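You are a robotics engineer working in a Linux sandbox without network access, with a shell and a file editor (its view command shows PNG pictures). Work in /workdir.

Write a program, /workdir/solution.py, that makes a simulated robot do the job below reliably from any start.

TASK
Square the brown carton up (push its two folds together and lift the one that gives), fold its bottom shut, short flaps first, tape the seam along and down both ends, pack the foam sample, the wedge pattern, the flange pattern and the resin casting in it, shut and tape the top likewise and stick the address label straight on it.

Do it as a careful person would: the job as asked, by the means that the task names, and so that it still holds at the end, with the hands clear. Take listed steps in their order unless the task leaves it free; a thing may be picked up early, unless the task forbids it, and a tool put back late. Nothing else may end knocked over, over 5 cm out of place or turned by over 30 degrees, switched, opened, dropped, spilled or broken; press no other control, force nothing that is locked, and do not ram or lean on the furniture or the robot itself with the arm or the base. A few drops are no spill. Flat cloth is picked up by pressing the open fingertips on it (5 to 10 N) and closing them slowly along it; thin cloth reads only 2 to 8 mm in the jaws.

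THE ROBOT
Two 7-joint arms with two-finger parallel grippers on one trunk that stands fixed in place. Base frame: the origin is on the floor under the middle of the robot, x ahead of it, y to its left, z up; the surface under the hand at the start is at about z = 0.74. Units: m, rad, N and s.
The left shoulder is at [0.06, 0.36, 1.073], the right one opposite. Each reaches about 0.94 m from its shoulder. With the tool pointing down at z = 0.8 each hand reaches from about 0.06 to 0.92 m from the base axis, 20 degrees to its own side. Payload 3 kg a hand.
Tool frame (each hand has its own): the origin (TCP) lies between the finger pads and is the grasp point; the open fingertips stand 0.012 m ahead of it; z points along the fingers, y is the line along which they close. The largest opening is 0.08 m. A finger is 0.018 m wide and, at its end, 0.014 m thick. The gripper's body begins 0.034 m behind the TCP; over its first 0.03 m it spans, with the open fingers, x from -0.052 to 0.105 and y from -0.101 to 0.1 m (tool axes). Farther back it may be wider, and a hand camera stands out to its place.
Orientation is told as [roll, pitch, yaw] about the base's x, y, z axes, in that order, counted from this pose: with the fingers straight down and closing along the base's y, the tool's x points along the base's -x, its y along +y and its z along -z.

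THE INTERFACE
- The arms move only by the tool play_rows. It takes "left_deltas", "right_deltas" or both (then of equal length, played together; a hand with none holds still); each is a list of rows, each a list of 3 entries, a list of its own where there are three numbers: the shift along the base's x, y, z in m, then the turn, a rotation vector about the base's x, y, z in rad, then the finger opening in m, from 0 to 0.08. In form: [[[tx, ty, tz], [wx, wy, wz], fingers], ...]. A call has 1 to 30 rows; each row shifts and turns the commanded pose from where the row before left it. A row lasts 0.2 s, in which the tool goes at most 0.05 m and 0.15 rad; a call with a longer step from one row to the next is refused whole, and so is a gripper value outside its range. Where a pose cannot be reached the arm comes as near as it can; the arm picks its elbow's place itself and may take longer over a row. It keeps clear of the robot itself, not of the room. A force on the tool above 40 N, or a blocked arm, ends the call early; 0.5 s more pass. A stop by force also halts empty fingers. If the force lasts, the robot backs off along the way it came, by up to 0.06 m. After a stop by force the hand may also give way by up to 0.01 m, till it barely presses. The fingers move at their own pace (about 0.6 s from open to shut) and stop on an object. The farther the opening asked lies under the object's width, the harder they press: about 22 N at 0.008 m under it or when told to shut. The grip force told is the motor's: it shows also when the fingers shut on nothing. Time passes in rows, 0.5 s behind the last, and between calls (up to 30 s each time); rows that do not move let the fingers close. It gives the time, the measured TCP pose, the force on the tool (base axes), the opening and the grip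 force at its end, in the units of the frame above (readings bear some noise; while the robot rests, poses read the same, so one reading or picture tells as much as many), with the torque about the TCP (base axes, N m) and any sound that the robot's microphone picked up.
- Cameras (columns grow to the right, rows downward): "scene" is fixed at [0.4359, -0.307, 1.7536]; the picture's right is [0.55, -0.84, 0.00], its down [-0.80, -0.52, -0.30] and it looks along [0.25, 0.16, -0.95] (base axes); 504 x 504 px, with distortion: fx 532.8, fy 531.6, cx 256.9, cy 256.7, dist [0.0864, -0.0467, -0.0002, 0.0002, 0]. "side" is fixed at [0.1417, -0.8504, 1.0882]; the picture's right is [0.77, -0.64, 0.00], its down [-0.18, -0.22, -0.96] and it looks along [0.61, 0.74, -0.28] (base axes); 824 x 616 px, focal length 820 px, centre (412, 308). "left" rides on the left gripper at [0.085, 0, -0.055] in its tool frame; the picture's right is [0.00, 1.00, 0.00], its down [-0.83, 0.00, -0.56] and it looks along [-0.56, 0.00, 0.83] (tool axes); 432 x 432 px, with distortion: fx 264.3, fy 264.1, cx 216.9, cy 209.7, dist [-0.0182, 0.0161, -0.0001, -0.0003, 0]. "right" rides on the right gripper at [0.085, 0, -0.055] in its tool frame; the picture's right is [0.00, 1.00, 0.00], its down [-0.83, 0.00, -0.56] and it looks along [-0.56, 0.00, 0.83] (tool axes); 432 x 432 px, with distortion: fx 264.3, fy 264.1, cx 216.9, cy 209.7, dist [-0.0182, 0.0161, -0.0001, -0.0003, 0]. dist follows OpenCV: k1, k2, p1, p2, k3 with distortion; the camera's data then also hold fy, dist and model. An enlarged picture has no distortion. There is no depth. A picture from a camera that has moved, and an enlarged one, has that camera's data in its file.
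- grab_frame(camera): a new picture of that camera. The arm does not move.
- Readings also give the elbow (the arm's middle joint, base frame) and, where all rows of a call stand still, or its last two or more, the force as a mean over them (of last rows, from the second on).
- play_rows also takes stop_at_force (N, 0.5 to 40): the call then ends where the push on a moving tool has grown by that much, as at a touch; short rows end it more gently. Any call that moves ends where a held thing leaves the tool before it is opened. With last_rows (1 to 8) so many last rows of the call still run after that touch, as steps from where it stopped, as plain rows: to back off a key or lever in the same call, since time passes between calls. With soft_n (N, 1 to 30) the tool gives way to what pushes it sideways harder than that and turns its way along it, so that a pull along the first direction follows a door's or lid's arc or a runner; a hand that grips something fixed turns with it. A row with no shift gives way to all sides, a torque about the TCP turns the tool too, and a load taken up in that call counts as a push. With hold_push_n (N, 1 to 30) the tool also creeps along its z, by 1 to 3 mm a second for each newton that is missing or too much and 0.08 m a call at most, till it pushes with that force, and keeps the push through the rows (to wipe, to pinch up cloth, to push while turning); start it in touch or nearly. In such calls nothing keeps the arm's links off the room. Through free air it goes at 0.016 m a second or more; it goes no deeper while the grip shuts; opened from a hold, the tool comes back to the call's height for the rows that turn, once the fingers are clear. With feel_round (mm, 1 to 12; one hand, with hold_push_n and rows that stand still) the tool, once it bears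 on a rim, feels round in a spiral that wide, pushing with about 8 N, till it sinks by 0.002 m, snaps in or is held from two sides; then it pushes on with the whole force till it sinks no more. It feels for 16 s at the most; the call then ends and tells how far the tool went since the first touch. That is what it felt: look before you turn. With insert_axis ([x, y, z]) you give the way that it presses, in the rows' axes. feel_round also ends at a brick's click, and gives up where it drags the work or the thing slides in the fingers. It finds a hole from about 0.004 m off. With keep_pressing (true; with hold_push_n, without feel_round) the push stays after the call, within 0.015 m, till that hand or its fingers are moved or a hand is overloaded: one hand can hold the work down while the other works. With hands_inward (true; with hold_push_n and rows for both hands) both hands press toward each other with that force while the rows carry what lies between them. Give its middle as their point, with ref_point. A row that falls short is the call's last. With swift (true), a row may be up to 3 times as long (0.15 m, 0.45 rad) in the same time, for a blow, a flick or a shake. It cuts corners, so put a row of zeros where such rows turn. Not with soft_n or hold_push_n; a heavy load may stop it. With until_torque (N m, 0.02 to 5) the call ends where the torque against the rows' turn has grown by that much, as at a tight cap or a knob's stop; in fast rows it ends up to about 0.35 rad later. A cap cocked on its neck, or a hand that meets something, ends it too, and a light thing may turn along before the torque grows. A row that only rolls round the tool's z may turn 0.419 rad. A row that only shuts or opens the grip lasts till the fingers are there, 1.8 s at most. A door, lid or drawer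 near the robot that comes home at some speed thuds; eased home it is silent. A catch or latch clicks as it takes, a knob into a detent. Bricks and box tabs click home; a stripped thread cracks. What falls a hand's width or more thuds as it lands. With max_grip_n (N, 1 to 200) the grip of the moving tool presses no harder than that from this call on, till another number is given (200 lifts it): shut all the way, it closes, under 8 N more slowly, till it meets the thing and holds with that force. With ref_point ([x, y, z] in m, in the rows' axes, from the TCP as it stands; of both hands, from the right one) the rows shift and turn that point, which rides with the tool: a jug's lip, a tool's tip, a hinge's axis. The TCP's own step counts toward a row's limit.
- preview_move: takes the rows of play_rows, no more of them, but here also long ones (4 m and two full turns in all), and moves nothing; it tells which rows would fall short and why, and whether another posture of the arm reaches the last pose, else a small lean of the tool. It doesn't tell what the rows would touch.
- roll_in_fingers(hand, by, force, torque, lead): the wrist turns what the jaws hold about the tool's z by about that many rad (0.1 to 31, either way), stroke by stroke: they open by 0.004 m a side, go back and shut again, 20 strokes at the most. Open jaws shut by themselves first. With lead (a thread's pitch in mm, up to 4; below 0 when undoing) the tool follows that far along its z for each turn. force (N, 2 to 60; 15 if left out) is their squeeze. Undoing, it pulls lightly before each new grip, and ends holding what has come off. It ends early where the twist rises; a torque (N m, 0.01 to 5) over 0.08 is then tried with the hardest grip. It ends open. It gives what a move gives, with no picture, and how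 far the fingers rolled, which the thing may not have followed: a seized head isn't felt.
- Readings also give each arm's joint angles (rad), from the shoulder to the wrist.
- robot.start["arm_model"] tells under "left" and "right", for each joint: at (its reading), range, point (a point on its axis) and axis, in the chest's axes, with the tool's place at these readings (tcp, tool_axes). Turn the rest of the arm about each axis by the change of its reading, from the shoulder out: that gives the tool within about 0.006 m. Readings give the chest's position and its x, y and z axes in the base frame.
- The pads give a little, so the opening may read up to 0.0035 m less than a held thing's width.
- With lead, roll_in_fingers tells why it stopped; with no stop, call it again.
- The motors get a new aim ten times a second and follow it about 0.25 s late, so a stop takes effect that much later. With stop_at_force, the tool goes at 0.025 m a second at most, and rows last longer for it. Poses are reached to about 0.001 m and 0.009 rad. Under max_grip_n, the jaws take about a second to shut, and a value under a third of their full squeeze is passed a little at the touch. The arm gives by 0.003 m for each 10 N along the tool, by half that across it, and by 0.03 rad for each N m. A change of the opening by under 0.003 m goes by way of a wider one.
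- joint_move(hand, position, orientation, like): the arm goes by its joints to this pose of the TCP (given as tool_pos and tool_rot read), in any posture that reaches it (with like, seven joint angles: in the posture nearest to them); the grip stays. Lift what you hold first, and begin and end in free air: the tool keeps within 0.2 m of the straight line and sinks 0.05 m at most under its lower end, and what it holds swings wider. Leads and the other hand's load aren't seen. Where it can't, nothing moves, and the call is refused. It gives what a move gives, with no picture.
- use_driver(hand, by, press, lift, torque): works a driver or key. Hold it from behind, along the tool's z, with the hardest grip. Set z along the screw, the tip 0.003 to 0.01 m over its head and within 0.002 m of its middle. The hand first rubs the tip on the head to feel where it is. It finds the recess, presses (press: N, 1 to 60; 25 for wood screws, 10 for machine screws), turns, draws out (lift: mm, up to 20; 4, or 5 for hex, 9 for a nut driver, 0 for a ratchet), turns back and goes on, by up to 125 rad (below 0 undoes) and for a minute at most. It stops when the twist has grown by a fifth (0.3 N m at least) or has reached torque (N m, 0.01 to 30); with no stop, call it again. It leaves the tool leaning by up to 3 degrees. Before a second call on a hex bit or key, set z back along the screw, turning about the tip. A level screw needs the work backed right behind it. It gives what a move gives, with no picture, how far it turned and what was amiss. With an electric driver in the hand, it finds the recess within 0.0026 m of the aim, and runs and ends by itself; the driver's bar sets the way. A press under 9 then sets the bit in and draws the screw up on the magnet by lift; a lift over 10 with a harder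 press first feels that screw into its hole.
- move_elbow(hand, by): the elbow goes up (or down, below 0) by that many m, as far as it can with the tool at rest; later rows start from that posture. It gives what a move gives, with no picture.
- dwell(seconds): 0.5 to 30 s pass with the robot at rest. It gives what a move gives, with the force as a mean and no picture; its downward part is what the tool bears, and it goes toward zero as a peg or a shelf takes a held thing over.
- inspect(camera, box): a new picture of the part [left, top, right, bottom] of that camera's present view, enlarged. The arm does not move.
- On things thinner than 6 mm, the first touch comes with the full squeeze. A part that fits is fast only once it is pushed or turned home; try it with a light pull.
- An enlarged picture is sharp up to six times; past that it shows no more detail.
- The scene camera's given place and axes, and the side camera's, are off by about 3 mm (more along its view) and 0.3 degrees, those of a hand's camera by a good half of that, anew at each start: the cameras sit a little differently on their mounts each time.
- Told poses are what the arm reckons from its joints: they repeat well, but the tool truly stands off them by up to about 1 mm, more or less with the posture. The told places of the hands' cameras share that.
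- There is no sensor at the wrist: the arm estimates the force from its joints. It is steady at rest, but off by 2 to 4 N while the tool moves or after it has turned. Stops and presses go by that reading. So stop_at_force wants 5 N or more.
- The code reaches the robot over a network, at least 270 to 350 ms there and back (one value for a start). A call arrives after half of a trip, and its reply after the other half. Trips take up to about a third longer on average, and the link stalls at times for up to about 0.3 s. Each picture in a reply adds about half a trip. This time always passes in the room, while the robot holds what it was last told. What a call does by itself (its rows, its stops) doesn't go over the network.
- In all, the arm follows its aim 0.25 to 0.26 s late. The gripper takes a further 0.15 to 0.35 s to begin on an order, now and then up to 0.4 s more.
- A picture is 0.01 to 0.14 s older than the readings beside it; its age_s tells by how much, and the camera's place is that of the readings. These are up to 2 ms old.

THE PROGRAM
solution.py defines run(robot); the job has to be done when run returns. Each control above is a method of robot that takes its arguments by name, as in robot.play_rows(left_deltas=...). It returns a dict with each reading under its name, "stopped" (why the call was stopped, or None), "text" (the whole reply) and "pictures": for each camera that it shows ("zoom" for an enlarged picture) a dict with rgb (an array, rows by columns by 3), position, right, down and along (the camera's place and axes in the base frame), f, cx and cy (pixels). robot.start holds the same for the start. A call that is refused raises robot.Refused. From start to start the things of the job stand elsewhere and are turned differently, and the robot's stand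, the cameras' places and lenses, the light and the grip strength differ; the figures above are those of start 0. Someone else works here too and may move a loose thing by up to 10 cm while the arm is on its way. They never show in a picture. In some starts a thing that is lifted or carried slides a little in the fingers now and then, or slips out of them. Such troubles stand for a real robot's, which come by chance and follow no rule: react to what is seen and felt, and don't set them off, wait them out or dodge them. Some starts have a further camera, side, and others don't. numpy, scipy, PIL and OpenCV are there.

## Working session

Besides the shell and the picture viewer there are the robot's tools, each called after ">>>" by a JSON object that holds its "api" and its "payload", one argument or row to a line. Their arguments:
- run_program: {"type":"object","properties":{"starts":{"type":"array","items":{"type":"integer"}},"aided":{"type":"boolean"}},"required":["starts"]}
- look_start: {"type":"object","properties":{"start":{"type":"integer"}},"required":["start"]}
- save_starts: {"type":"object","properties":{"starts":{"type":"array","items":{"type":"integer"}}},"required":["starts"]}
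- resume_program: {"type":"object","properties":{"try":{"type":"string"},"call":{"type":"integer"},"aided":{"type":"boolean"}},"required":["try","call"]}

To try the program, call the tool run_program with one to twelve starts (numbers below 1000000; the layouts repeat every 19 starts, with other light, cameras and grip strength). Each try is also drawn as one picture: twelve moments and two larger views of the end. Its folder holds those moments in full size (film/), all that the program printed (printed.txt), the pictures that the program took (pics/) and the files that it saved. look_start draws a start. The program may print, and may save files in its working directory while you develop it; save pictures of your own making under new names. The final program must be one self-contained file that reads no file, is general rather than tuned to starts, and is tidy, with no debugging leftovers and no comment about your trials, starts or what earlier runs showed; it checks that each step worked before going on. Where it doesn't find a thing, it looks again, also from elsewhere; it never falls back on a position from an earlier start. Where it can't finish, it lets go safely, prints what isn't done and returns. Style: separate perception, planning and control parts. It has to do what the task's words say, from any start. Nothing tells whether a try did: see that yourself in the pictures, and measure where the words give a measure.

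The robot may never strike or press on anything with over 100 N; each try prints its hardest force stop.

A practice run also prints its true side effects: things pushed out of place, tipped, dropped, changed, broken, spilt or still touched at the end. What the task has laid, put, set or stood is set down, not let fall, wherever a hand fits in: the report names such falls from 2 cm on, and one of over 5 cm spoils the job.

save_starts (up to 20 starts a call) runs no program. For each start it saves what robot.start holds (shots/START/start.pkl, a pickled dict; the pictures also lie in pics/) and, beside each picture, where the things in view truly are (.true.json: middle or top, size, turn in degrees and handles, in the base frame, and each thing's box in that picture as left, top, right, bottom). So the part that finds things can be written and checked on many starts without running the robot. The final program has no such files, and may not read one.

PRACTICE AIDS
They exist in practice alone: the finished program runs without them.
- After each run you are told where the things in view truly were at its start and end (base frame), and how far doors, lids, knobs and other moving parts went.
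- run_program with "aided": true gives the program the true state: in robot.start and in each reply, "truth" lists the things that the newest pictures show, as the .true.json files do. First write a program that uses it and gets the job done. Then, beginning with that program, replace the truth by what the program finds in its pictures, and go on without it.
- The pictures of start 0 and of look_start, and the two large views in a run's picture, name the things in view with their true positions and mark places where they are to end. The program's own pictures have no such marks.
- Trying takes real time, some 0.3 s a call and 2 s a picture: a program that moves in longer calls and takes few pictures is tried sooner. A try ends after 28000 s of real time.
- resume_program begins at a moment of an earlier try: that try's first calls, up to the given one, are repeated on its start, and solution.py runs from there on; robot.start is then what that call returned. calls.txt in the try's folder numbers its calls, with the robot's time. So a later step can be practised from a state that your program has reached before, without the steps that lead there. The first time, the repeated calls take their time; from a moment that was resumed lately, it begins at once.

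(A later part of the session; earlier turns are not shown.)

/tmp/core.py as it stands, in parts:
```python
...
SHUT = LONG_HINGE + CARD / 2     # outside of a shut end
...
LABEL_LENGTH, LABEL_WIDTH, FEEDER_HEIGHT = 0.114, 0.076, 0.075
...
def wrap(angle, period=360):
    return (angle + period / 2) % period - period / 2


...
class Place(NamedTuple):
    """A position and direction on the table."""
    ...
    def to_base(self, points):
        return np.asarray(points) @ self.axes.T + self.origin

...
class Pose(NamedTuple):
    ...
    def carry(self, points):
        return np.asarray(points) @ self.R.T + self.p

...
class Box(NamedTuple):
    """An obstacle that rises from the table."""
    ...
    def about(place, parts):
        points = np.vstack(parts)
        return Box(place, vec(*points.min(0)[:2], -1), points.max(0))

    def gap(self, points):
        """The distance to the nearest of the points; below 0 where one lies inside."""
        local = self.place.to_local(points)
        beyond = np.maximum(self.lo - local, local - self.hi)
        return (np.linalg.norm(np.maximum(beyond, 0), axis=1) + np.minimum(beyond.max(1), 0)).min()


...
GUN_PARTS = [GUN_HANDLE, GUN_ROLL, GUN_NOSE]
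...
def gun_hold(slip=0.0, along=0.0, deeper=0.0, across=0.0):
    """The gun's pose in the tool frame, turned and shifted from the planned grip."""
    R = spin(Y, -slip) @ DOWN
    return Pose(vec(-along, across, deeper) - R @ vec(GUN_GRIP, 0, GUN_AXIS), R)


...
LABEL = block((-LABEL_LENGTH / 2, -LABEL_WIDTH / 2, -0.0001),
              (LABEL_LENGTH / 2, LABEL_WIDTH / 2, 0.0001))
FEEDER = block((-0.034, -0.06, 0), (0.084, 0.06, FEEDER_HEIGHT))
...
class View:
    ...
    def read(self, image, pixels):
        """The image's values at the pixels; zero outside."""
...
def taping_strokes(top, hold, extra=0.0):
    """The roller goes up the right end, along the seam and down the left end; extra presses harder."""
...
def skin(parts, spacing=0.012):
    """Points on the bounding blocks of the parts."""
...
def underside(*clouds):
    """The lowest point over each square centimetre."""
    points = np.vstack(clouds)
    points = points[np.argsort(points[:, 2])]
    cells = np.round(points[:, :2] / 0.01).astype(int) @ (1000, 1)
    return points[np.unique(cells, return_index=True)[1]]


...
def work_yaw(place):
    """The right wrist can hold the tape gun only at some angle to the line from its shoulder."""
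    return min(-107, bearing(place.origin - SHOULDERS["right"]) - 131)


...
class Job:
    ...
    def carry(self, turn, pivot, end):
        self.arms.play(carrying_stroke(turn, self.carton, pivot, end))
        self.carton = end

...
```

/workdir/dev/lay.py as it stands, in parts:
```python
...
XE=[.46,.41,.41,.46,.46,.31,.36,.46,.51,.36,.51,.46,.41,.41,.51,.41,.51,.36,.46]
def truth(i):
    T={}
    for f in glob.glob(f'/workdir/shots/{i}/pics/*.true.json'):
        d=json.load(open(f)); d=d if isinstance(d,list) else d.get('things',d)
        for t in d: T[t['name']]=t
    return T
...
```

View /workdir/v/m.png

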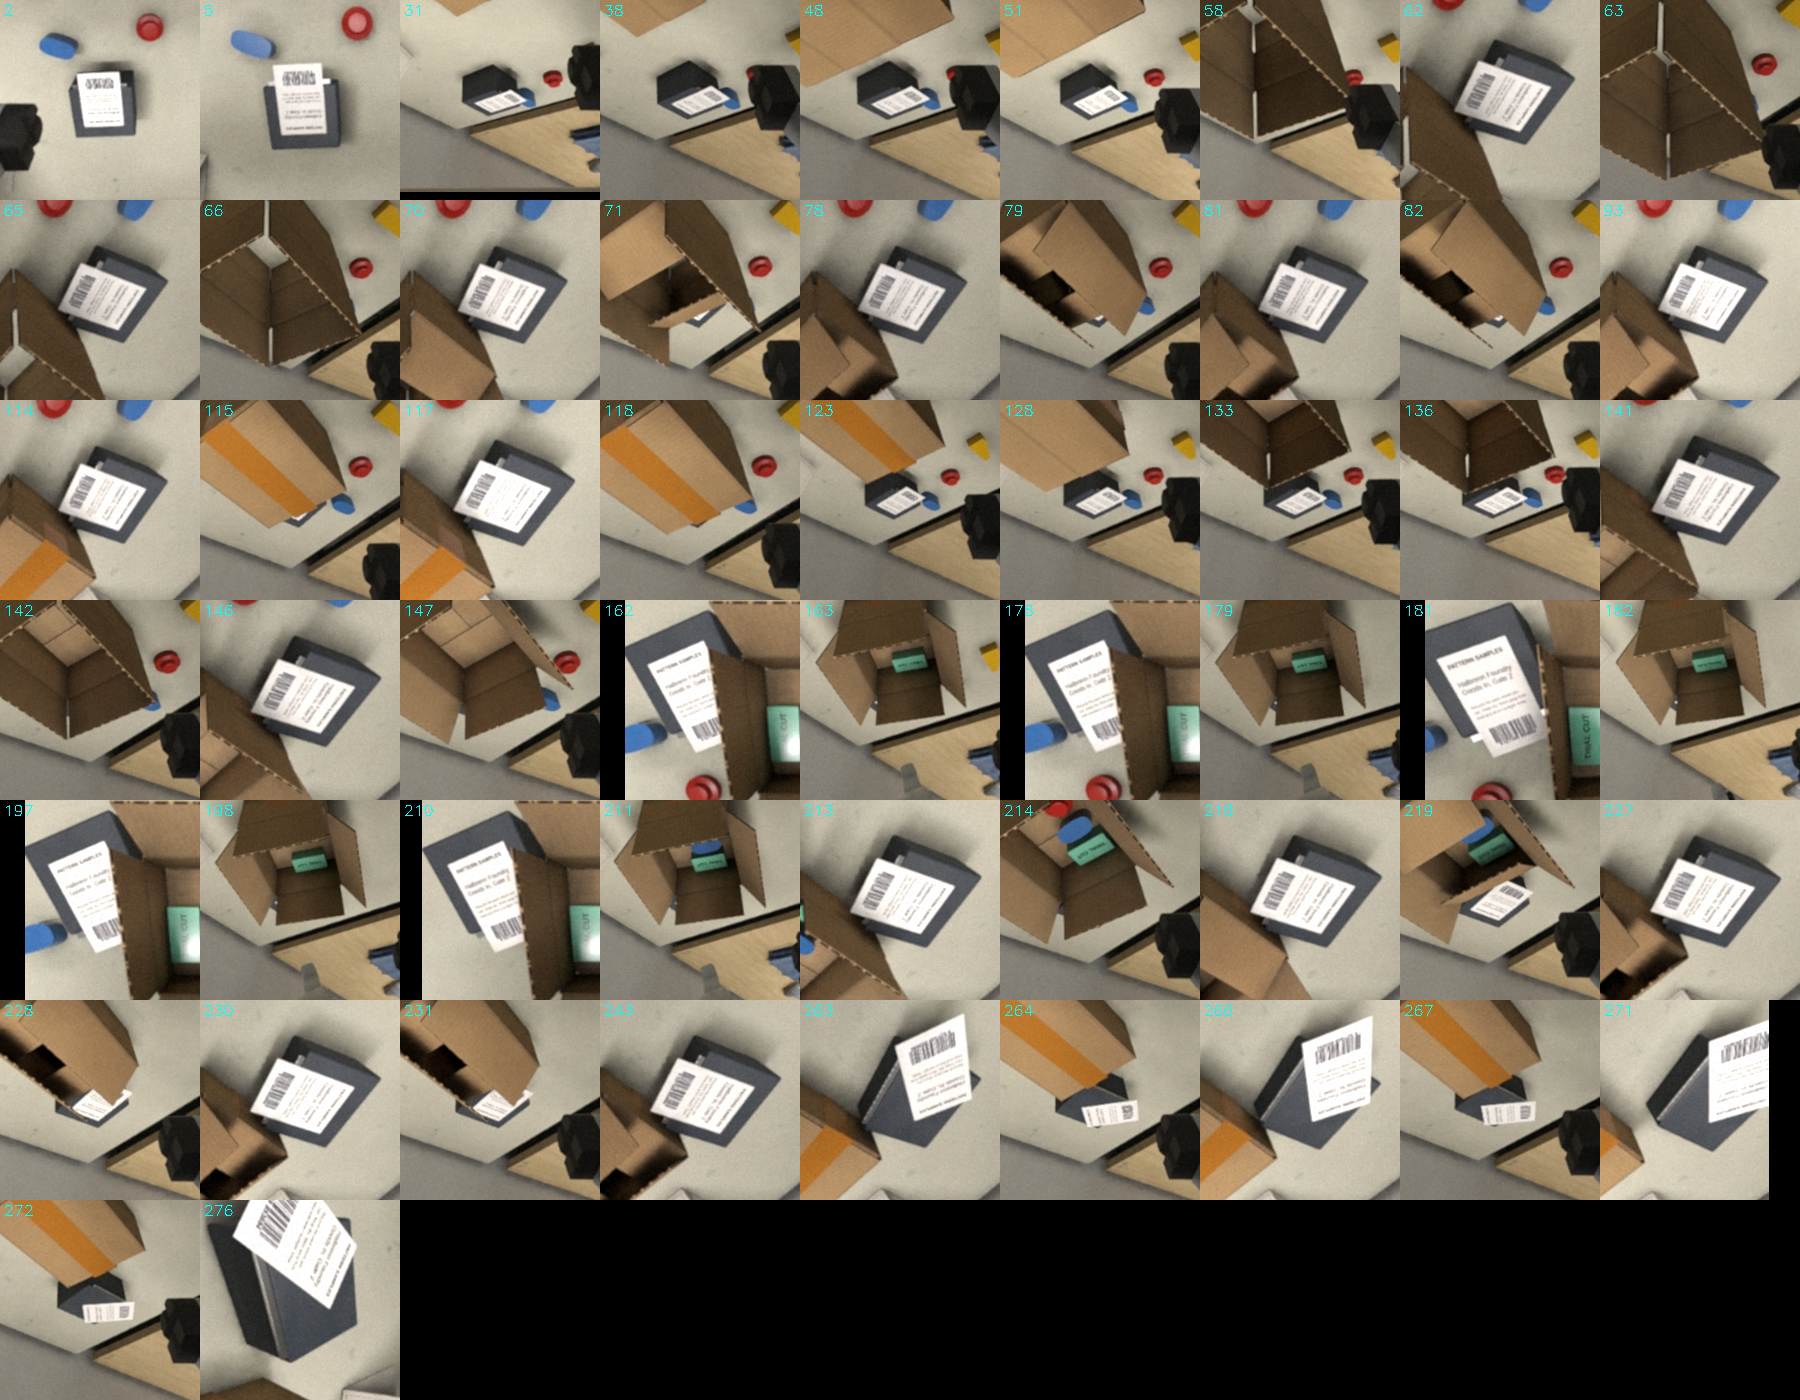

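```bash
cd /workdir; sed -n '14p;245,268p' runs/061_start81/log.txt | cut -c1-260; sed -n 1,175p src/3b_layout.py
```

```text
[6 6] PLAN_LAYOUT 560,-270,-92.0 485,-285,-97.0 580,-120,-107.0 True cpu1.6
[241 641]   tape/lay_tape 4  r517,-369,1005 F2,2,-2 w22 q-0.3,-0.2,0.4,2.9,-2.7,1.1,0.1 g22
[242 641] HANDLE_SEEN 0.3 2,-0 true slip 0.0 handle at 61,1,-0 cpu0.0
[243 641] GUN_SEEN [-1.503 -0.002  0.001  0.   ] cpu0.0
[244 647]   tape/lay_tape 22  l614,-37,854 F0,2,10 w36 q0.3,0.7,0.2,1.8,0.7,0.7,-1.9 g3
[245 652]   tape/lay_tape 22  r519,-355,952 F-1,-3,-3 w22 q-0.3,-0.0,0.4,2.9,-2.7,1.3,0.4 g22  rip, rip
[246 660]   tape/lay_tape 30  l680,141,1014 F-0,-1,-1 w0 q0.2,0.5,0.1,1.5,0.3,1.4,-2.2 g17 r579,-151,1028 F0,0,4 w22 q-0.1,0.1,0.7,2.5,-2.1,1.2,-0.8 g22  rip, rip
[247 662]   tape/lay_tape 8  l733,230,1093 F-2,1,-3 w0 q0.1,0.4,0.2,1.4,-0.1,1.3,-3.2 g17 r579,-151,1028 F1,1,5 w22 q-0.1,0.1,0.7,2.5,-2.1,1.2,-0.8 g22
[248 668]   tape/lay_tape 29  r671,160,909 F-1,-0,-5 w22 q0.6,1.1,0.5,1.3,-2.2,1.6,-2.2 g22  rip, rip
[249 670] ELBOW [0.26 0.33 1.33]
[250 670] PREVIEW every row is in reach
[251 676]   tape/lay_tape 20  l644,-119,852 F-4,5,10 w0 q0.1,1.2,0.9,1.2,-0.9,1.2,-2.4 g17
[252 680] MOVED tape/lay_tape 588,-123,-108.0 -> 589,-134,-102.0
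[252 680]   tape/lay_tape 15  r670,152,875 F-2,-7,-2 w24 q0.6,1.1,0.5,1.3,-2.2,1.6,-2.2 g22  rip, rip
[253 684]   tape/lay_tape/lift_left_hand 16  l734,230,1093 F-0,1,-0 w0 q-0.6,0.8,1.2,1.4,-0.7,1.5,-2.9 g17
[254 690]   tape/lay_tape 28  r531,-318,1080 F2,4,-3 w22 q-0.2,-0.4,0.4,2.8,-2.5,0.8,-0.2 g22  snap
[255 696]   tape/return_gun 22  r610,-501,960 F-1,1,-4 w22 q-0.4,0.2,0.2,2.1,-0.0,0.8,-1.7 g22
[256 699]   tape/return_gun 14  r593,-731,868 F-2,-1,-4 w22 q-0.5,0.6,-0.1,1.8,0.1,0.8,-0.7 g22
[257 699] HANDLE_SEEN 4.1 3,-1 true slip 3.8 handle at 58,-0,4 cpu0.0
[258 702]   tape/return_gun 6  r594,-729,786 F-0,1,-2 w22 q-0.5,0.7,-0.1,1.8,0.1,0.7,-0.7 g22
[259 703]   tape/return_gun/feel 1  r594,-729,770 F-0,-1,-6 w22 q-0.5,0.8,-0.1,1.8,0.1,0.6,-0.7 g22
[260 707]   tape/return_gun 10  r594,-729,971 F0,-2,-2 w50 q-0.5,0.4,-0.1,1.8,0.0,1.0,-0.7 g0
[261 711]   tape/taped/see_shut_carton/see_carton/travel 18  l518,56,1103 F-0,3,-0 w80 q-0.8,-0.3,1.3,2.1,0.4,1.1,-0.9 g0 r432,-234,1102 F-2,-1,-2 w80 q0.0,-0.6,0.3,2.6,0.2,1.1,-0.5 g0
[262 714] JM tape/taped/see_shut_carton/see_carton/travel/reposture left 518,56,1101 [ 0.5 -0.1  0.1  2.1  0.1  1.  -0.7] None
[264 714] SEE tape/taped/see_shut_carton 590,-138,-101.9 stage 0 [] score 0.90 d0.8,0.4,0.1 h50 a89 [90. 90. 90. 90.] cpu0.1


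# ======================================================================
# Planning: places and grasps that keep clear of the other things
# ======================================================================

def skin(parts, spacing=0.012):
    """Points on the bounding blocks of the parts."""
    clouds = []
    for part in parts:
        lo, hi = part.min(0), part.max(0)
        grid = np.stack(np.meshgrid(*[np.linspace(a, b, int((b - a) / spacing) + 2)
                                      for a, b in zip(lo, hi)]), -1).reshape(-1, 3)
        clouds.append(grid[((grid == lo) | (grid == hi)).any(1)])
    return np.vstack(clouds)


@functools.lru_cache(maxsize=None)
def hand_skin(opening=0.05):
    return skin(hand_parts(opening))


def underside(*clouds):
    """The lowest point over each square centimetre."""
    points = np.vstack(clouds)
    points = points[np.argsort(points[:, 2])]
    cells = np.round(points[:, :2] / 0.01).astype(int) @ (1000, 1)
    return points[np.unique(cells, return_index=True)[1]]


def swept(stroke):
    return underside(*[pose.carry(hand_skin()) for pair in stroke for pose in pair if pose])


def clearance(points, boxes):
    return min(box.gap(points) for box in boxes)


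def board_boxes(table):
    """The instruction board, which leans back, as a flight of steps."""
    if table.board is None:
        return []
    steps = on_board(*[(0, up) for up in np.arange(0, BOARD_HEIGHT + 0.01, 0.03)])
    return [Box(table.board, vec(low[0], -BOARD_HALF_WIDTH, -1), vec(steps[-1, 0] + 0.02, BOARD_HALF_WIDTH, high[2]))
            for low, high in zip(steps, steps[1:])]


def carton_box(place, flare=0.045):
    """The standing carton, with its long flaps bent outward by so much."""
    return [Box(place, vec(-END, -SIDE - flare, -1), vec(END, SIDE + flare, SHUT + STILTS))]


FLAT_SKIN = skin([np.vstack(lying_carton(2))])
GUN_SKIN = skin(GUN_PARTS + [GUN_ROLL * (1, -1, 1)], 0.02)       # on either side


def roomiest(places, cloud, boxes, liked):
    """The place nearest to the liked one at which the cloud keeps clear."""
    def worth(place):
        return (min(clearance(place.to_base(cloud), boxes), 0.02) - 0.08 * place.distance(liked)
                - 0.0002 * abs(place.yaw - liked.yaw))
    return max(places, key=worth)


def places_within(xs, ys, yaws, least_x):
    """Places on a grid, none nearer than least_x."""
    return [Place(x, y, yaw) for x in sorted({max(x, least_x) for x in np.arange(*xs, 0.015)})
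            for y in np.arange(*ys, 0.015) for yaw in yaws]


class Layout(NamedTuple):
    """Where the carton is squared, turned over and worked on, and the room that this takes."""
    squaring: Place
    turning: Place
    work: Place
    cramped: bool                # the hands have no room to begin or end a turn at the work place
    room: np.ndarray


def work_yaw(place):
    """The right wrist can hold the tape gun only at some angle to the line from its shoulder."""
    return min(-107, bearing(place.origin - SHOULDERS["right"]) - 131)


def plan_layout(table, boxes):
    stand, lay, upright = map(carrying_strokes, (STAND_UP, LAY_DOWN, SET_UPRIGHT))
    lying = skin([block((-END, -STILTS, 0), (END, STILTS, 0.01))])
    nominal = Place(0.58, -0.12, -107)

    squaring_room = underside(FLAT_SKIN, swept(sum(squaring_strokes(), [])),
                              swept(sum(stand, [])) + X * 0.03)
    turning_room = underside(lying, swept(sum(lay + upright, [])))
    clamping_room = swept(stand[2] + lay[0])
    early_room = underside(lying * (1, SIDE / STILTS, 1),
                           swept(sum(carrying_strokes(SHIFT), []) + flaring_stroke()
                                 + long_flap_stroke(nominal, STILTS, 0, 0)))
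    late_room = swept(short_flap_stroke(SHUT, 120) + long_flap_stroke(nominal, SHUT, -34, -28)
                      + sum(taping_strokes(2 * SHUT, gun_hold()), []))

    squaring = roomiest(places_within((0.485, 0.65), (-0.30, -0.18), (-85, -92, -99), table.front + 0.1),
                        squaring_room, boxes, Place(0.6, -0.24, -92))
    turning = roomiest(places_within((0.485, 0.61), (-0.315, -0.16), (-97,), table.front + 0.095),
                       turning_room, boxes, Place(0.57, -0.21, -97))
    options = [place._replace(yaw=work_yaw(place))
               for place in places_within((0.565, 0.611), (-0.135, -0.1), (0,), table.front + 0.095)]
    work = roomiest([place for place in options if far_flap_lean(place, SHUT, -28) < 0.55] or options,
                    underside(early_room, late_room), boxes, nominal)
    cramped = clearance(work.to_base(clamping_room), boxes) < 0.012
    room = underside(squaring.to_base(squaring_room), turning.to_base(turning_room),
                     work.to_base(early_room if cramped else np.vstack([early_room, clamping_room])))
    return Layout(squaring, turning, work, cramped, room)


def plan_drag(start, goal, boxes):
    """Base frame: where the next drag toward the goal ends, and its stroke."""
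    turn = wrap(goal.yaw - start.yaw)
    shares = np.ceil(abs(turn) / 50 + 1e-6)
    yaw = wrap(start.yaw + turn / shares)
    middle = goal.to_base(X * FLAT_MIDDLE) - heading(yaw) * FLAT_MIDDLE
    shifts = (0,) if shares == 1 else (0, -0.03, 0.03)
    ends = [Place(middle[0] + dx, middle[1] + dy, yaw) for dx in shifts for dy in shifts]

    def on_the_way(end):
        way = [start.toward(end, share).to_base(FLAT_SKIN) for share in np.linspace(0.2, 1, 5)]
        return min(clearance(np.vstack(way), boxes), 0.01)

    def worth(end, radius, skew):
        stroke = drag_stroke(start, end, radius, skew)
        stretched = max(stretch(hand, pose) for pair in stroke for hand, pose in zip(HANDS, pair))
        return (on_the_way(end) + min(clearance(swept(stroke[::3]), boxes), 0.01) - max(stretched - REACH, 0)
                + 0.02 * radius - 0.00005 * abs(skew))

    ends = sorted(ends, key=on_the_way, reverse=True)[:4]
    best = max(itertools.product(ends, (0.165, 0.14, 0.115), (0, 20, -20)), key=lambda option: worth(*option))
    return best[0], drag_stroke(start, *best)


def plan_labelling(table, boxes, label, work):
    """A place for the shut carton that leaves the left hand room to take the label."""
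    picking = swept(sum(label_pick_stroke(label), []))
    cloud = swept([pressing_on_top(2 * SHUT)] + labelling_stroke(label_hold()) + pressing_stroke(LABEL_SPOT))

    def leaves_room(place):
        return Box(place, vec(-END, -SIDE, -1), vec(END, SIDE, 2 * SHUT)).gap(picking) > 0.02

    if leaves_room(work):
        return work
    options = places_within((0.5, 0.61), (-0.33, -0.14), (-100,), table.front + 0.1)
    return roomiest(list(filter(leaves_room, options)) or options, cloud, boxes, work)


class Grasp(NamedTuple):
    hand: str
    pose: Pose                   # in the item's frame
    held: Pose                   # the same once the item has settled between the pads
    room: float


def hand_room(hand, pose, boxes):
    """The clearance of a hand that comes down to this pose; below all else if it is out of reach."""
    if not (reachable(hand, pose) and reachable(hand, pose.up(0.2))):
        return -1.0
    return clearance(pose.carry(hand_skin(pose.grip)), boxes)


def plan_grasp(item, place, boxes, hands, leans, rolls=(0,), shifts=(0,)):
    """The grasp from above with the most room; plain ones and earlier hands are preferred."""
    options = []
    for hand, lean, roll, shift, margin in itertools.product(hands, leans, rolls, shifts, (0.024, 0.014)):
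        for turn in range(0, 360, 30 if item.round else 180):
            held = Pose(vec(item.grip_at + shift * item.slack, 0, item.grip_height(lean)),
                        tipped(heading(turn), lean, heading(turn)), min(item.width + margin, 0.08))
            pose = held._replace(p=held.p - Z * item.width / 3 * abs(sin(roll)),
                                 R=spin(heading(turn), roll) @ held.R)
            room = hand_room(hand, pose.at(place), boxes)
```

```bash
cd /workdir; grep -n "def taping_strokes" -B62 -A75 src/3_planning.py; grep -n "^GUN_\|^FEEDER\|^LABEL" src/*.py
```

```text
335-        return fingertip(point, R, 0.03, (0.009, 0, 0.012))
336-
337-    def near(angle, gap):
338-        along, lean = Z * cos(angle) - Y * sin(angle), tipped(Y, 42)
339-        point = along * FLAP + lean[:, 2] * 0.02 if angle < 42 else along * 0.06
340-        return fingertip(hinge * (1, -1, 1) + point + Y * gap, spin(Z, 24) @ lean, 0.0,
341-                         (0.009, 0.014, 0.012))
342-
343-    def pair(share, gap=0.0):
344-        return far(58 * share, gap), near(68 * share, gap)
345-
346-    first = far(0, 0.01).shifted(vec(-0.05, 0, 0.09)), near(0, 0).shifted(vec(0.1, -0.01, 0.09))
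347-    return ([first, raised(pair(0, 0.01), 0.045), slow(pair(0, 0.01), 2), pair(0, 0.002)]
348-            + [pair(share) for share in (*np.linspace(0.09, 1, 11), *np.linspace(0.85, 0.22, 5))]
349-            + [raised(pair(0.22), 0.06), (None, first[1].shifted(X * 0.08))])
350-
351-
352-def gun_at(x, z, tilt):
353-    """The gun's pose with its roller in the seam's plane; its handle is upright at a tilt of 40."""
354-    along = X * sin(40 - tilt) - Z * cos(40 - tilt)
355-    R = np.column_stack([along, np.cross(-Y, along), -Y])
356-    return Pose(vec(x, 0, z) - R @ GUN_ROLLER, R)
357-
358-
359-GUN_LEVEL = Pose(vec(0.61, -0.5, 0.96), spin(Z, 87) @ DOWN)
360-
361-
362-def gun_way(place, top):
363-    """Base frame: tool poses that bring the gun from level to upright beside the carton.
364-
365-    Its weight stays in the plane of the jaws, so that it does not twist in them.
366-    """
367-    ready = gun_at(END + 0.07, top, 53).holding(gun_hold()).at(place)
368-    yaw = place.yaw + 256
369-    way = [GUN_LEVEL]
370-    for share in np.linspace(0, 1, 10)[1:]:
371-        R = spin(Z, 100 + (yaw - 100) * share ** 2) @ spin(Y, 90 * share) @ spin(Z, -13) @ DOWN
372-        way.append(Pose(GUN_LEVEL.p + share * (ready.p - GUN_LEVEL.p), R))
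373-    return way + [ready]
374-
375-
376-def gun_hoist(gun, turn):
377-    """Base frame: held by its handle's end, the gun swings up about its nose till it hangs from the fingers."""
378-    nose = vec(GUN_NOSE[:, 0].max(), 0, GUN_NOSE[:, 2].min())
379-    R = spin(Y, -25) @ spin(Z, turn) @ DOWN
380-    arc = [Pose(nose + spin(Y, angle) @ (vec(-0.04, 0, GUN_AXIS) - nose), R, 0.0).at(gun) for angle in range(0, 91, 3)]
381-    return arc + [arc[-1].up(0.012)]
382-
383-
384-class Taping(NamedTuple):
385-    """The strokes that lay one strip of tape, in their order."""
386-    hold_flaps: list
387-    anchor: list
388-    onto_top: list
389-    along_top: list
390-    come_back: list
391-    down_end: list
392-    let_carton_go: list
393-    cut: list
394-    leave: list
395-
396-
397:def taping_strokes(top, hold, extra=0.0):
398-    """The roller goes up the right end, along the seam and down the left end; extra presses harder."""
399-    def gun(x, z, tilt, rows=1):
400-        return gun_at(x, top + z, tilt).holding(hold).slow(rows)
401-
402-    def blade_clear(tilt):
403-        return max(ROLLER_RADIUS, (gun_at(0, 0, tilt).carry(GUN_BLADE))[0] - 0.001)
404-
405-    wall, ride, steep, last = ROLLER_RADIUS - 0.007 - extra, 0.007 - extra / 2, 72, -36
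406-    down = [pair[0] for pair in pressing_down(top)]
407-    flaps = down[-1]
408-    over = [Pose(vec(x, y, top + z), frame(-Z, Y), 0.0) for x, y, z in ((-0.38, 0.04, 0.252), (-0.18, 0.06, 0.212))]
409-
410-    hold_flaps = alone("left", down[0].shifted(vec(-0.05, 0, 0.03)), *down[1:], flaps.up(-0.005).slow(3))
411-    anchor = alone("right", gun(END + 0.035, -0.04, steep, 9), gun(END + 0.017, -0.04, steep, 2),
412-                   gun(END + wall, -0.04, steep, 4), gun(END + wall, -0.04, steep, 2),
413-                   gun(END + wall, -0.02, steep, 5))
414-    onto_top = alone("right", gun(END + wall, -0.005, steep, 3),
415-                     *[gun(END + radius * cos(angle), radius * sin(angle), min(steep, 119 - angle), 2)
416-                       for angle, radius in ((15, wall + 0.002), (35, 0.008), (60, 0.009), (90, 0.0095))],
417-                     gun(END - 0.02, ride + 0.001, 25, 3), gun(END - 0.06, ride, 22, 4))
418-    onto_top += alone("left", flaps.shifted(vec(-0.02, 0, 0.02)).slow(2), flaps.shifted(vec(-0.14, 0, 0.12)), over[0])
419-    along_top = alone("right", gun(-END, ride, 22, 14),
420-                      *[gun(-END - radius * sin(angle), radius * cos(angle), 22 - 47 * angle / 90, 2)
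421-                        for angle, radius in zip(range(15, 91, 15), (0.009, 0.011, 0.013, 0.014, 0.015, 0.016))],
422-                      gun(-END - 0.018, -0.006, last, 3))
423-    down_end = alone("right", gun(-END - wall + 0.001, -0.006, last, 4), gun(-END - wall + 0.001, -0.04, last, 7),
424-                     gun(-END - wall + 0.001, -0.04, last, 2), gun(-END - ROLLER_RADIUS, -0.04, last, 2))
425-    cut = alone("right", *[gun(-END - blade_clear(tilt), -0.04, tilt) for tilt in range(last + 6, 21, 6)],
426-                gun(-END - 0.04, -0.035, 18, 3), gun(-END - 0.06, 0.075, 30, 6))
427-    return Taping(hold_flaps, anchor, onto_top, along_top, alone("left", over[1]), down_end,
428-                  alone("left", *over[::-1]), cut, alone("right", gun(END + 0.03, 0.07, 48, 8)))
429-
430-
431-def holding_strokes(top):
432-    """Ways for the left fingers to press on the top, so that the roller can't push the carton away."""
433-    strokes = []
434-    for aside, back in ((0, 0), (12, 0), (12, 8), (18, 12), (0, -10), (12, -8)):
435-        corner = 0.014 * sin(aside) + 0.009 * abs(sin(back))
436-        finger = fingertip(vec(-0.02, 0.053, top + corner), spin(X, -back) @ spin(Y, -aside) @ frame(-Z, Y), 0.0, (0, 0, 0.012))
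437-        strokes.append(alone("left", finger.up(0.12), finger.up(0.025), finger.slow(3), finger.up(-0.006).slow(3)))
438-    return strokes
439-
440-
441-def gun_escape(place, top, tool):
442-    """Base frame: tool poses that take the roller off the carton from wherever it is, and up."""
443-    x, _, z = place.to_local(tool.carry(gun_hold().carry(GUN_ROLLER)))
444-    off = tool.shifted(place.axes @ X * np.sign(x) * 0.035 * (z < top + 0.004))
445-    return [off.slow(4), off.up(max(top + 0.07 - z, 0.0)).slow(6)]
446-
447-
448-class Stowing(NamedTuple):
449-    """How an item goes in: the hand is as long as the carton, so it tilts to reach to either side."""
450-    name: str
451-    tilt: float                  # fingers toward the right end
452-    lean: float                  # fingers away from the robot
453-    push: Optional[tuple] = None  # tilt beside the item, then place and opening of the upright hand
454-
455-
456-PACKING = (Stowing("foam sample", -25, 12, (6, -0.005, 0.08)),
457-           Stowing("wedge pattern", 9, 5, (-21, 0.005, 0.08)),
458-           Stowing("flange pattern", 9, 5, (-21, -0.003, 0.0)),
459-           Stowing("resin casting", -12, 8))
460-
461-
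462-def inside(tilt, lean, height, x=None):
463-    """The left hand in the open carton, as far to the side as its tilt allows."""
464-    if x is None:
465-        x = np.sign(tilt) * (LENGTH / 2 - 0.004 - 0.1 * cos(tilt) + 0.034 * abs(sin(tilt)))
466-    R = spin(Y, -tilt) @ spin(X, lean) @ frame(-Z, Y)
467-    return Pose(vec(x, -np.interp(lean, (5, 12), (0.02, 0.011)), height), R)
468-
469-
470-LABEL_POSTURES = ([0.5, 0.4, -0.2, 2.0, -2.3, 0.3, 1.0], [-0.2, 0.6, 0.9, 2.0, -2.5, 0.1, 1.0],
471-                  [1.4, 0.8, -0.9, 2.0, 2.4, 0.4, -3.3])
472-
src/1_geometry.py:37:LABEL_LENGTH, LABEL_WIDTH, FEEDER_HEIGHT = 0.114, 0.076, 0.075
src/1_geometry.py:318:GUN_AXIS = 0.029                 # height of its middle plane
src/1_geometry.py:319:GUN_GRIP = 0.058
src/1_geometry.py:320:GUN_SAG = -18.4                  # at which, in a weak grip, its handle comes to rest on the hand's camera
src/1_geometry.py:321:GUN_HANDLE = block((-0.058, -0.0105, GUN_AXIS - 0.016), (0.069, 0.0105, GUN_AXIS + 0.016))
src/1_geometry.py:322:GUN_ROLL = prism(oval(0.054, 0.054, centre=(0.130, 0.027), corners=28), 0.005, 0.053)
src/1_geometry.py:323:GUN_HUB = prism(oval(0.036, 0.036, centre=(0.130, 0.027), corners=24), 0.052, 0.053)
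src/1_geometry.py:324:GUN_ROLLER = vec(0.2355, -0.034, GUN_AXIS)
src/1_geometry.py:325:GUN_BLADE = vec(0.2245, -0.009, GUN_AXIS)
src/1_geometry.py:326:GUN_NOSE = block((0.17, -0.047, 0.004), (0.248, -0.005, 0.054))
src/1_geometry.py:327:GUN_PARTS = [GUN_HANDLE, GUN_ROLL, GUN_NOSE]
src/1_geometry.py:345:LABEL = block((-LABEL_LENGTH / 2, -LABEL_WIDTH / 2, -0.0001),
src/1_geometry.py:347:FEEDER = block((-0.034, -0.06, 0), (0.084, 0.06, FEEDER_HEIGHT))
src/1_geometry.py:348:LABEL_GRIP = 0.053               # from its middle
src/3_planning.py:359:GUN_LEVEL = Pose(vec(0.61, -0.5, 0.96), spin(Z, 87) @ DOWN)
src/3_planning.py:470:LABEL_POSTURES = ([0.5, 0.4, -0.2, 2.0, -2.3, 0.3, 1.0], [-0.2, 0.6, 0.9, 2.0, -2.5, 0.1, 1.0],
src/3_planning.py:490:LABEL_SPOT = vec(-0.025, -0.0415, 2 * SHUT)      # its middle, on the near flap
src/3b_layout.py:54:GUN_SKIN = skin(GUN_PARTS + [GUN_ROLL * (1, -1, 1)], 0.02)       # on either side
src/5_job.py:9:GUN_AREA = (0.3, 1.0, -0.95, 0.0)
src/5_job.py:10:LABEL_AREA = (0.5, 1.05, -0.3, 0.35)
```

```bash
cd /workdir; ls dev; cat dev/lay.py | head -40; sed -n 1,60p src/3_planning.py; sed -n 305,354p src/1_geometry.py
```

```text
base.py
e1.py
e10.py
e11.py
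e12.py
e13.py
e2.py
e3.py
e4.py
e5.py
e6.py
e7.py
e8.py
e9.py
ed.py
fake.py
hook.py
lay.py
layouts.pkl
lib1.py
lib2.py
lib3.py
lib4.py
lib5.py
off.py
resume.json
tapestat.py
tools.py
import json,glob,numpy as np
XE=[.46,.41,.41,.46,.46,.31,.36,.46,.51,.36,.51,.46,.41,.41,.51,.41,.51,.36,.46]
def truth(i):
    T={}
    for f in glob.glob(f'/workdir/shots/{i}/pics/*.true.json'):
        d=json.load(open(f)); d=d if isinstance(d,list) else d.get('things',d)
        for t in d: T[t['name']]=t
    return T
if __name__=='__main__':
    for i in range(19):
        T=truth(i); s=f'{i:2} xe{XE[i]:.2f}'
        for n in('brown carton','label feeder','red tape gun','foam sample','wedge pattern','flange pattern','resin casting'):
            t=T.get(n)
            if t is None: s+=f' {n[:2]} -'; continue
            c=t['handles'][0] if 'gun' in n else t['centre']; s+=f" {n[:2]} {c[0]*100:.0f},{c[1]*100:.0f}"+(f",{t['yaw']:.0f}" if n[:2] in('br','la') or 'gun' in n else '')
        print(s)
    print(truth(3)['label feeder'],truth(3)['wedge pattern'],truth(3)['resin casting'],truth(3)['flange pattern'])


# ======================================================================
# Planning: strokes
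# ======================================================================
# A stroke is a list of (left, right) tool poses, in which None keeps a hand still.
# Unless a function says otherwise, its poses are in the carton's frame.

SHOULDERS = {"left": vec(0.06, 0.36, 1.073), "right": vec(0.06, -0.36, 1.073)}
SIDES = {"left": 1, "right": -1}
REACH = 0.705                    # from the shoulder to the wrist


def alone(hand, *poses):
    return [(pose, None) if hand == "left" else (None, pose) for pose in poses]


def at(place, stroke):
    return [tuple(pose and pose.at(place) for pose in pair) for pair in stroke]


def slow(pair, rows):
    return tuple(pose.slow(rows) for pose in pair)


def raised(pair, height):
    return tuple(pose.up(height) for pose in pair)


def stretch(hand, pose):
    """How far the wrist has to be from the shoulder."""
    fingers = pose.R[:, 2]
    wrist = pose.p - 0.21 * fingers - SHOULDERS[hand]
    return np.linalg.norm(wrist - 0.088 * unit(wrist - fingers * (wrist @ fingers)))


def twist(hand, pose):
    """The tool's yaw, counted so that it never wraps within the wrist's range, and that range's middle."""
    middle = bearing(pose.p - SHOULDERS[hand]) - 45 * SIDES[hand]
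    turn = pose.R @ DOWN
    yaw = bearing((turn[0, 0] + turn[1, 1], turn[1, 0] - turn[0, 1]))
    return middle + wrap(yaw - middle), middle


def wrist_allows(hand, pose):
    yaw, middle = twist(hand, pose)
    return abs(yaw - middle) < 150


def reachable(hand, pose):
    return stretch(hand, pose) < REACH and wrist_allows(hand, pose)


def turning(hand, start, goal):
    """Orientations on the way as a function of the share, going round the side the wrist allows."""
    if max(start.R[2, 2], goal.R[2, 2]) > -0.4:
        turn = rotation_vector(goal.R @ start.R.T)
        return lambda share: Rotation.from_rotvec(turn * share).as_matrix() @ start.R
    yaws = [twist(hand, pose)[0] for pose in (start, goal)]
    leans = [rotation_vector(spin(Z, -yaw) @ pose.R @ DOWN) for yaw, pose in zip(yaws, (start, goal))]

def on_board(*points):
    """Points on the instruction board, given to the right of its middle and up from its foot."""
    return np.array([(up * sin(30), -right, up * cos(30)) for right, up in points])


BOARD_HALF_WIDTH, BOARD_HEIGHT = 0.21, 0.3
DRAWINGS = [on_board((0.054, 0.01), (0.147, 0.01), (0.147, 0.08), (0.054, 0.08)),
            on_board((-0.12, 0.088), (-0.055, 0.062), (-0.055, 0.035), (-0.085, 0.011), (-0.149, 0.039), (-0.149, 0.065)),
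            on_board((-0.098, 0.155), (-0.067, 0.175), (-0.005, 0.148), (-0.007, 0.122), (-0.035, 0.1), (-0.097, 0.13)),
            on_board((0.117, 0.252), (0.15, 0.266), (0.184, 0.25), (0.183, 0.215), (0.153, 0.197), (0.118, 0.217))]

# The tape gun on its side, with x along the handle toward the roller.
GUN_AXIS = 0.029                 # height of its middle plane
GUN_GRIP = 0.058
GUN_SAG = -18.4                  # at which, in a weak grip, its handle comes to rest on the hand's camera
GUN_HANDLE = block((-0.058, -0.0105, GUN_AXIS - 0.016), (0.069, 0.0105, GUN_AXIS + 0.016))
GUN_ROLL = prism(oval(0.054, 0.054, centre=(0.130, 0.027), corners=28), 0.005, 0.053)
GUN_HUB = prism(oval(0.036, 0.036, centre=(0.130, 0.027), corners=24), 0.052, 0.053)
GUN_ROLLER = vec(0.2355, -0.034, GUN_AXIS)
GUN_BLADE = vec(0.2245, -0.009, GUN_AXIS)
GUN_NOSE = block((0.17, -0.047, 0.004), (0.248, -0.005, 0.054))
GUN_PARTS = [GUN_HANDLE, GUN_ROLL, GUN_NOSE]
ROLLER_RADIUS = 0.012


def gun_on_edge(side):
    """The pose of the gun when it stands on its edge, with its plate toward this side along y."""
    R = spin(Y, -7 if side > 0 else -22) @ spin(X, 90 * side)
    lowest = ((np.vstack(GUN_PARTS) - Z * GUN_AXIS) @ R[2]).min()
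    return Pose(-R @ Z * GUN_AXIS - Z * lowest, R)


def gun_hold(slip=0.0, along=0.0, deeper=0.0, across=0.0):
    """The gun's pose in the tool frame, turned and shifted from the planned grip."""
    R = spin(Y, -slip) @ DOWN
    return Pose(vec(-along, across, deeper) - R @ vec(GUN_GRIP, 0, GUN_AXIS), R)


# The label with x along its length, away from its free end, and the feeder under it.
LABEL = block((-LABEL_LENGTH / 2, -LABEL_WIDTH / 2, -0.0001),
              (LABEL_LENGTH / 2, LABEL_WIDTH / 2, 0.0001))
FEEDER = block((-0.034, -0.06, 0), (0.084, 0.06, FEEDER_HEIGHT))
LABEL_GRIP = 0.053               # from its middle


def label_hold(droop=12.0, turn=0.0, along=0.0, across=0.0):
    """The label's pose in the tool frame, when held by its free end."""
    R = np.column_stack([Z, X, Y]) @ spin(Z, turn) @ spin(Y, droop)
    return Pose(R @ vec(LABEL_GRIP + along, across, 0), R)
```

```bash
cd /workdir; sed -n 1,60p dev/fake.py | cut -c1-200; cat > /tmp/a.py <<'E'
exec(open('/workdir/dev/off.py').read())
hold=gun_hold()
GS=skin(GUN_PARTS,0.008)
st=taping_strokes(2*SHUT,hold)
gun=underside(*[p[1].carry(hold.carry(GS)) for p in st.along_top+st.down_end+st.cut if p[1]])
low=gun[gun[:,2]<0.085]; print(low.min(0),low.max(0))
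for i in range(19):
    T=truth(i); t=T['address label']; lab=Place(*t['centre'][:2],t['yaw']+90)
    boxes=[Box.about(lab,[p]) for p in (FEEDER,LABEL+Z*FEEDER_HEIGHT)]
    s=f'{i:2} xe {XE[i]} lab {lab.x*1000:.0f},{lab.y*1000:.0f},{wrap(lab.yaw):.0f} '
    for x,y in ((0.58,-0.12),(0.565,-0.135),(0.55,-0.135),(0.55,-0.15),(0.565,-0.16),(0.58,-0.16),(0.58,-0.19),(0.61,-0.2)):
        pl=Place(x,y,0); pl=pl._replace(yaw=work_yaw(pl))
        s+=' %4.0f/%4.0f'%tuple(1000*b.gap(pl.to_base(gun)) for b in boxes)
    print(s)
E
python3 /tmp/a.py; grep -h PLAN_LAYOUT runs/058*/log.txt runs/061*/log.txt -H | sed 's/runs.//; s/.log.txt.*PLAN_LAYOUT//'
```

```text
"""kinematic dry run: perception stubbed with the expected values"""
exec(open('/workdir/dev/off.py').read())
import tools, inspect
KIN=tools.KIN; LAY=pickle.load(open('/workdir/dev/layouts.pkl','rb'))
class Fake:
    class Refused(Exception): pass
    def __init__(s,i):
        st=tools.start(i); s.q={h:np.array(st[h+'_joint angles']) for h in HANDS}; s.t=0; s.notes={}; s.calls=0
        s.cmd={h:KIN[h].fk(s.q[h])[:2] for h in HANDS}; s.w={h:0.08 for h in HANDS}; s.hold={h:0 for h in HANDS}; s.start=s.reply(); s.poses=[]
    def reply(s,text=''):
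        r={'stopped':None,'text':text+'heard: rip\n','time':s.t}
        for h in HANDS:
            p,R=s.cmd[h]; r[h+'_tool_pos']=p; r[h+'_tool_rot']=Rotation.from_matrix(R@DOWN).as_euler('xyz'); r[h+'_gripper_width']=max(s.w[h],s.hold[h]); r[h+'_joint angles']=s.q[h]; r[h+'_ft_force']=
        return r
    def where(s):
        f=sys._getframe(); n=[]
        while f:
            if isinstance(f.f_locals.get('self'),Job): n.append(f.f_code.co_name)
            f=f.f_back
        return '/'.join(x for x in n[::-1] if x not in('run','attempt','<lambda>'))
    def play_rows(s,**kw):
        s.calls+=1; w=s.where()
        for h in HANDS:
            rows=kw.get(h+'_deltas')
            if not rows: continue
            n=len(rows); assert n<=30
            for k,(d,r,g) in enumerate(rows):
                assert np.linalg.norm(d)<=0.05 and np.linalg.norm(r)<=0.15 and 0<=g<=0.08,(w,d,r,g)
                p,R=s.cmd[h]; p=p+d; R=Rotation.from_rotvec(r).as_matrix()@R; s.cmd[h]=p,R; s.w[h]=g
                if KINEMATICS:
                    s.q[h],e,a=KIN[h].ik(p,R,s.q[h],it=25)
                    if e+0.2*a>0.004:
                        key=w+' '+h[0]; s.notes[key]=max(s.notes.get(key,(0,)),(round(e+0.2*a,3),s.calls,k,str(np.round(p,2)),str(np.round(s.q[h],1))))
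                s.poses.append((w,h,Pose(p,R,g)))
        s.t+=n*0.2+0.85; return s.reply()
    def preview_move(s,**k): return s.reply()
    def move_elbow(s,**k): return s.reply()
    def joint_move(s,hand,position,orientation,like):
        p=np.array(position); R=Rotation.from_euler('xyz',orientation).as_matrix()@DOWN
        s.q[hand],e,a=KIN[hand].ik(p,R,like,it=100); s.cmd[hand]=p,R; s.t+=4; s.notes['jm']=s.notes.get('jm',0)+1
        if e+0.2*a>0.004: s.notes['JM '+s.where()+hand]=e
        return s.reply()
def dry(i,verbose=False):
    L=LAY[i]; robot=Fake(i); G=globals(); W={'angle':2,'flaps':np.zeros(4),'stage':0,'taped':False}
    class J(Job):
        def look(self,*hands): robot.t+=0.6*len(hands or HANDS); return [type('V',(),{'hide':lambda *a,**k:0})()]*len(hands or HANDS)
        def still_there(self,angle): self.look(); W['next']=sys._getframe(1).f_locals.get('lift') is not None; return True
        def see_carton(self,height,*stages):
            self.arms.travel(carton_view_poses(self.carton,height)); self.look(); w=robot.where(); k=W[w]=W.get(w,-1)+1
            if 'square_up' in w: return 0,vec(68 if W.get('next') else 2),None
            if 'stand_up' in w: return (1,vec(68),None) if k==0 else (0,vec(90),None)
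            if 'fold' in w: return 0,vec(*[stages[0][1][j] for j in(0,1,3)][k%3]),None
            if 'flare' in w: return 0,vec(*(OPEN,OPEN,FLARED)[min(k,2)]),None
            if 'turn_up' in w and 'shut' not in w: return 0,None,k
            if 'flare' in w: return 0,vec(*(OPEN,FLARED)[k]),None
            if 'taped' in w: return 0,None,k%2
            return 0,vec(*CLOSED),None
        def pick(self,name,plan):
            for h in HANDS: robot.hold[h]=self.items[name][0].width
            if verbose: print('  pick',name,vec(*self.items[name][1]))
[-0.196 -0.025  0.041] [-0.1    0.025  0.084]
 0 xe 0.46 lab 777,-39,17    78/  72   88/  83  102/  96   96/  89   74/  67   58/  51   40/  33   17/   3
 1 xe 0.41 lab 755,140,0    47/  31   60/  41   73/  53   70/  50   51/  35   38/  31   39/  47   37/  51
 2 xe 0.41 lab 729,-19,29    24/  21   32/  37   47/  50   39/  39   18/  17    3/   3   13/ -10  -12/ -17
 3 xe 0.46 lab 805,40,0    98/  81  109/  92  123/ 106  117/  99   96/  76   79/  61   67/  48   37/  25
 4 xe 0.46 lab 832,27,0   126/ 110  137/ 121  151/ 135  145/ 128  122/ 104  105/  88   92/  71   58/  40
 5 xe 0.31 lab 675,38,3   -12/ -26   -4/ -18   11/ -12    9/ -12  -10/ -12  -14/ -12   -9/   1   -7/  13
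 6 xe 0.36 lab 739,-31,-22    64/  41   72/  51   86/  65   81/  61   60/  39   45/  23   26/   3  -12/ -12
 7 xe 0.46 lab 832,46,-18   132/ 110  142/ 121  157/ 136  151/ 129  128/ 105  112/  89   90/  69   53/  37
 8 xe 0.51 lab 894,89,-22   177/ 157  187/ 168  202/ 182  194/ 175  170/ 151  153/ 134  133/ 121   96/  89
 9 xe 0.36 lab 705,40,0    11/ -12   24/   3   34/  18   31/  15   19/  -4    2/ -10    3/  11    1/  13
10 xe 0.51 lab 885,73,-4   173/ 151  187/ 164  202/ 179  197/ 174  174/ 152  157/ 135  135/ 119  101/  83
11 xe 0.46 lab 836,-44,10   140/ 130  151/ 140  165/ 154  159/ 147  135/ 124  119/ 108   97/  89   60/  51
12 xe 0.41 lab 777,43,28    53/  49   64/  61   78/  76   72/  69   51/  47   38/  33   35/  27   26/  19
13 xe 0.41 lab 763,-5,-37    64/  54   75/  60   90/  74   82/  67   60/  44   45/  29   24/  17   -5/  13
14 xe 0.51 lab 855,40,0   145/ 129  156/ 140  171/ 154  166/ 146  144/ 123  127/ 106  114/  92   78/  58
15 xe 0.41 lab 771,97,-9    65/  45   77/  56   91/  69   85/  64   63/  44   48/  31   36/  32   28/  31
16 xe 0.51 lab 873,79,25   137/ 133  151/ 143  165/ 158  162/ 151  142/ 129  125/ 112  107/ 103   79/  73
17 xe 0.36 lab 723,22,16    17/   6   26/  13   39/  28   34/  24   22/  13   17/  -2   17/  -1   -7/  -5
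18 xe 0.46 lab 805,140,0    92/  70  106/  84  120/  98  115/  95   96/  74   79/  59   71/  64   53/  59
058_start59 530,-240,-92.0 507,-300,-97.0 565,-135,-107.0 True cpu1.5
058_start60 605,-240,-92.0 560,-210,-97.0 580,-120,-107.0 False cpu1.0
058_start61 605,-240,-92.0 575,-210,-97.0 580,-120,-107.0 False cpu1.1
058_start62 560,-270,-92.0 485,-285,-97.0 580,-120,-107.0 True cpu1.4
058_start63 500,-240,-92.0 500,-180,-97.0 565,-105,-107.0 True cpu1.5
058_start65 613,-240,-92.0 608,-210,-97.0 608,-120,-107.3 False cpu0.5
058_start66 530,-240,-92.0 500,-270,-97.0 565,-120,-107.0 True cpu1.5
058_start67 612,-240,-92.0 607,-210,-97.0 607,-120,-107.3 False cpu0.5
058_start70 575,-270,-92.0 515,-240,-97.0 565,-120,-107.0 True cpu1.3
058_start71 612,-240,-92.0 607,-210,-97.0 607,-120,-107.3 False cpu0.6
058_start73 611,-240,-92.0 606,-210,-97.0 606,-120,-107.3 False cpu0.6
058_start74 545,-240,-92.0 485,-225,-97.0 565,-135,-107.0 True cpu1.5
061_start76 561,-240,-99.0 556,-165,-97.0 580,-120,-107.0 True cpu0.9
061_start77 512,-210,-99.0 560,-195,-97.0 565,-120,-107.0 True cpu1.3
061_start78 545,-255,-92.0 507,-285,-97.0 565,-135,-107.0 True cpu1.3
061_start81 560,-270,-92.0 485,-285,-97.0 580,-120,-107.0 True cpu1.6
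061_start82 500,-240,-92.0 500,-180,-97.0 565,-105,-107.0 True cpu1.5
061_start83 605,-240,-92.0 575,-210,-97.0 580,-120,-107.0 False cpu0.9
061_start85 530,-240,-92.0 500,-270,-97.0 565,-120,-107.0 True cpu1.6
061_start87 605,-240,-92.0 575,-210,-97.0 580,-120,-107.0 False cpu0.9
061_start88 605,-225,-92.0 545,-210,-97.0 580,-120,-107.0 True cpu1.3
061_start91 605,-210,-99.0 560,-210,-97.0 580,-120,-107.0 True cpu1.3
061_start93 545,-240,-92.0 485,-225,-97.0 565,-135,-107.0 True cpu1.5
061_start94 561,-195,-99.0 560,-210,-97.0 580,-120,-107.0 False cpu0.9
```

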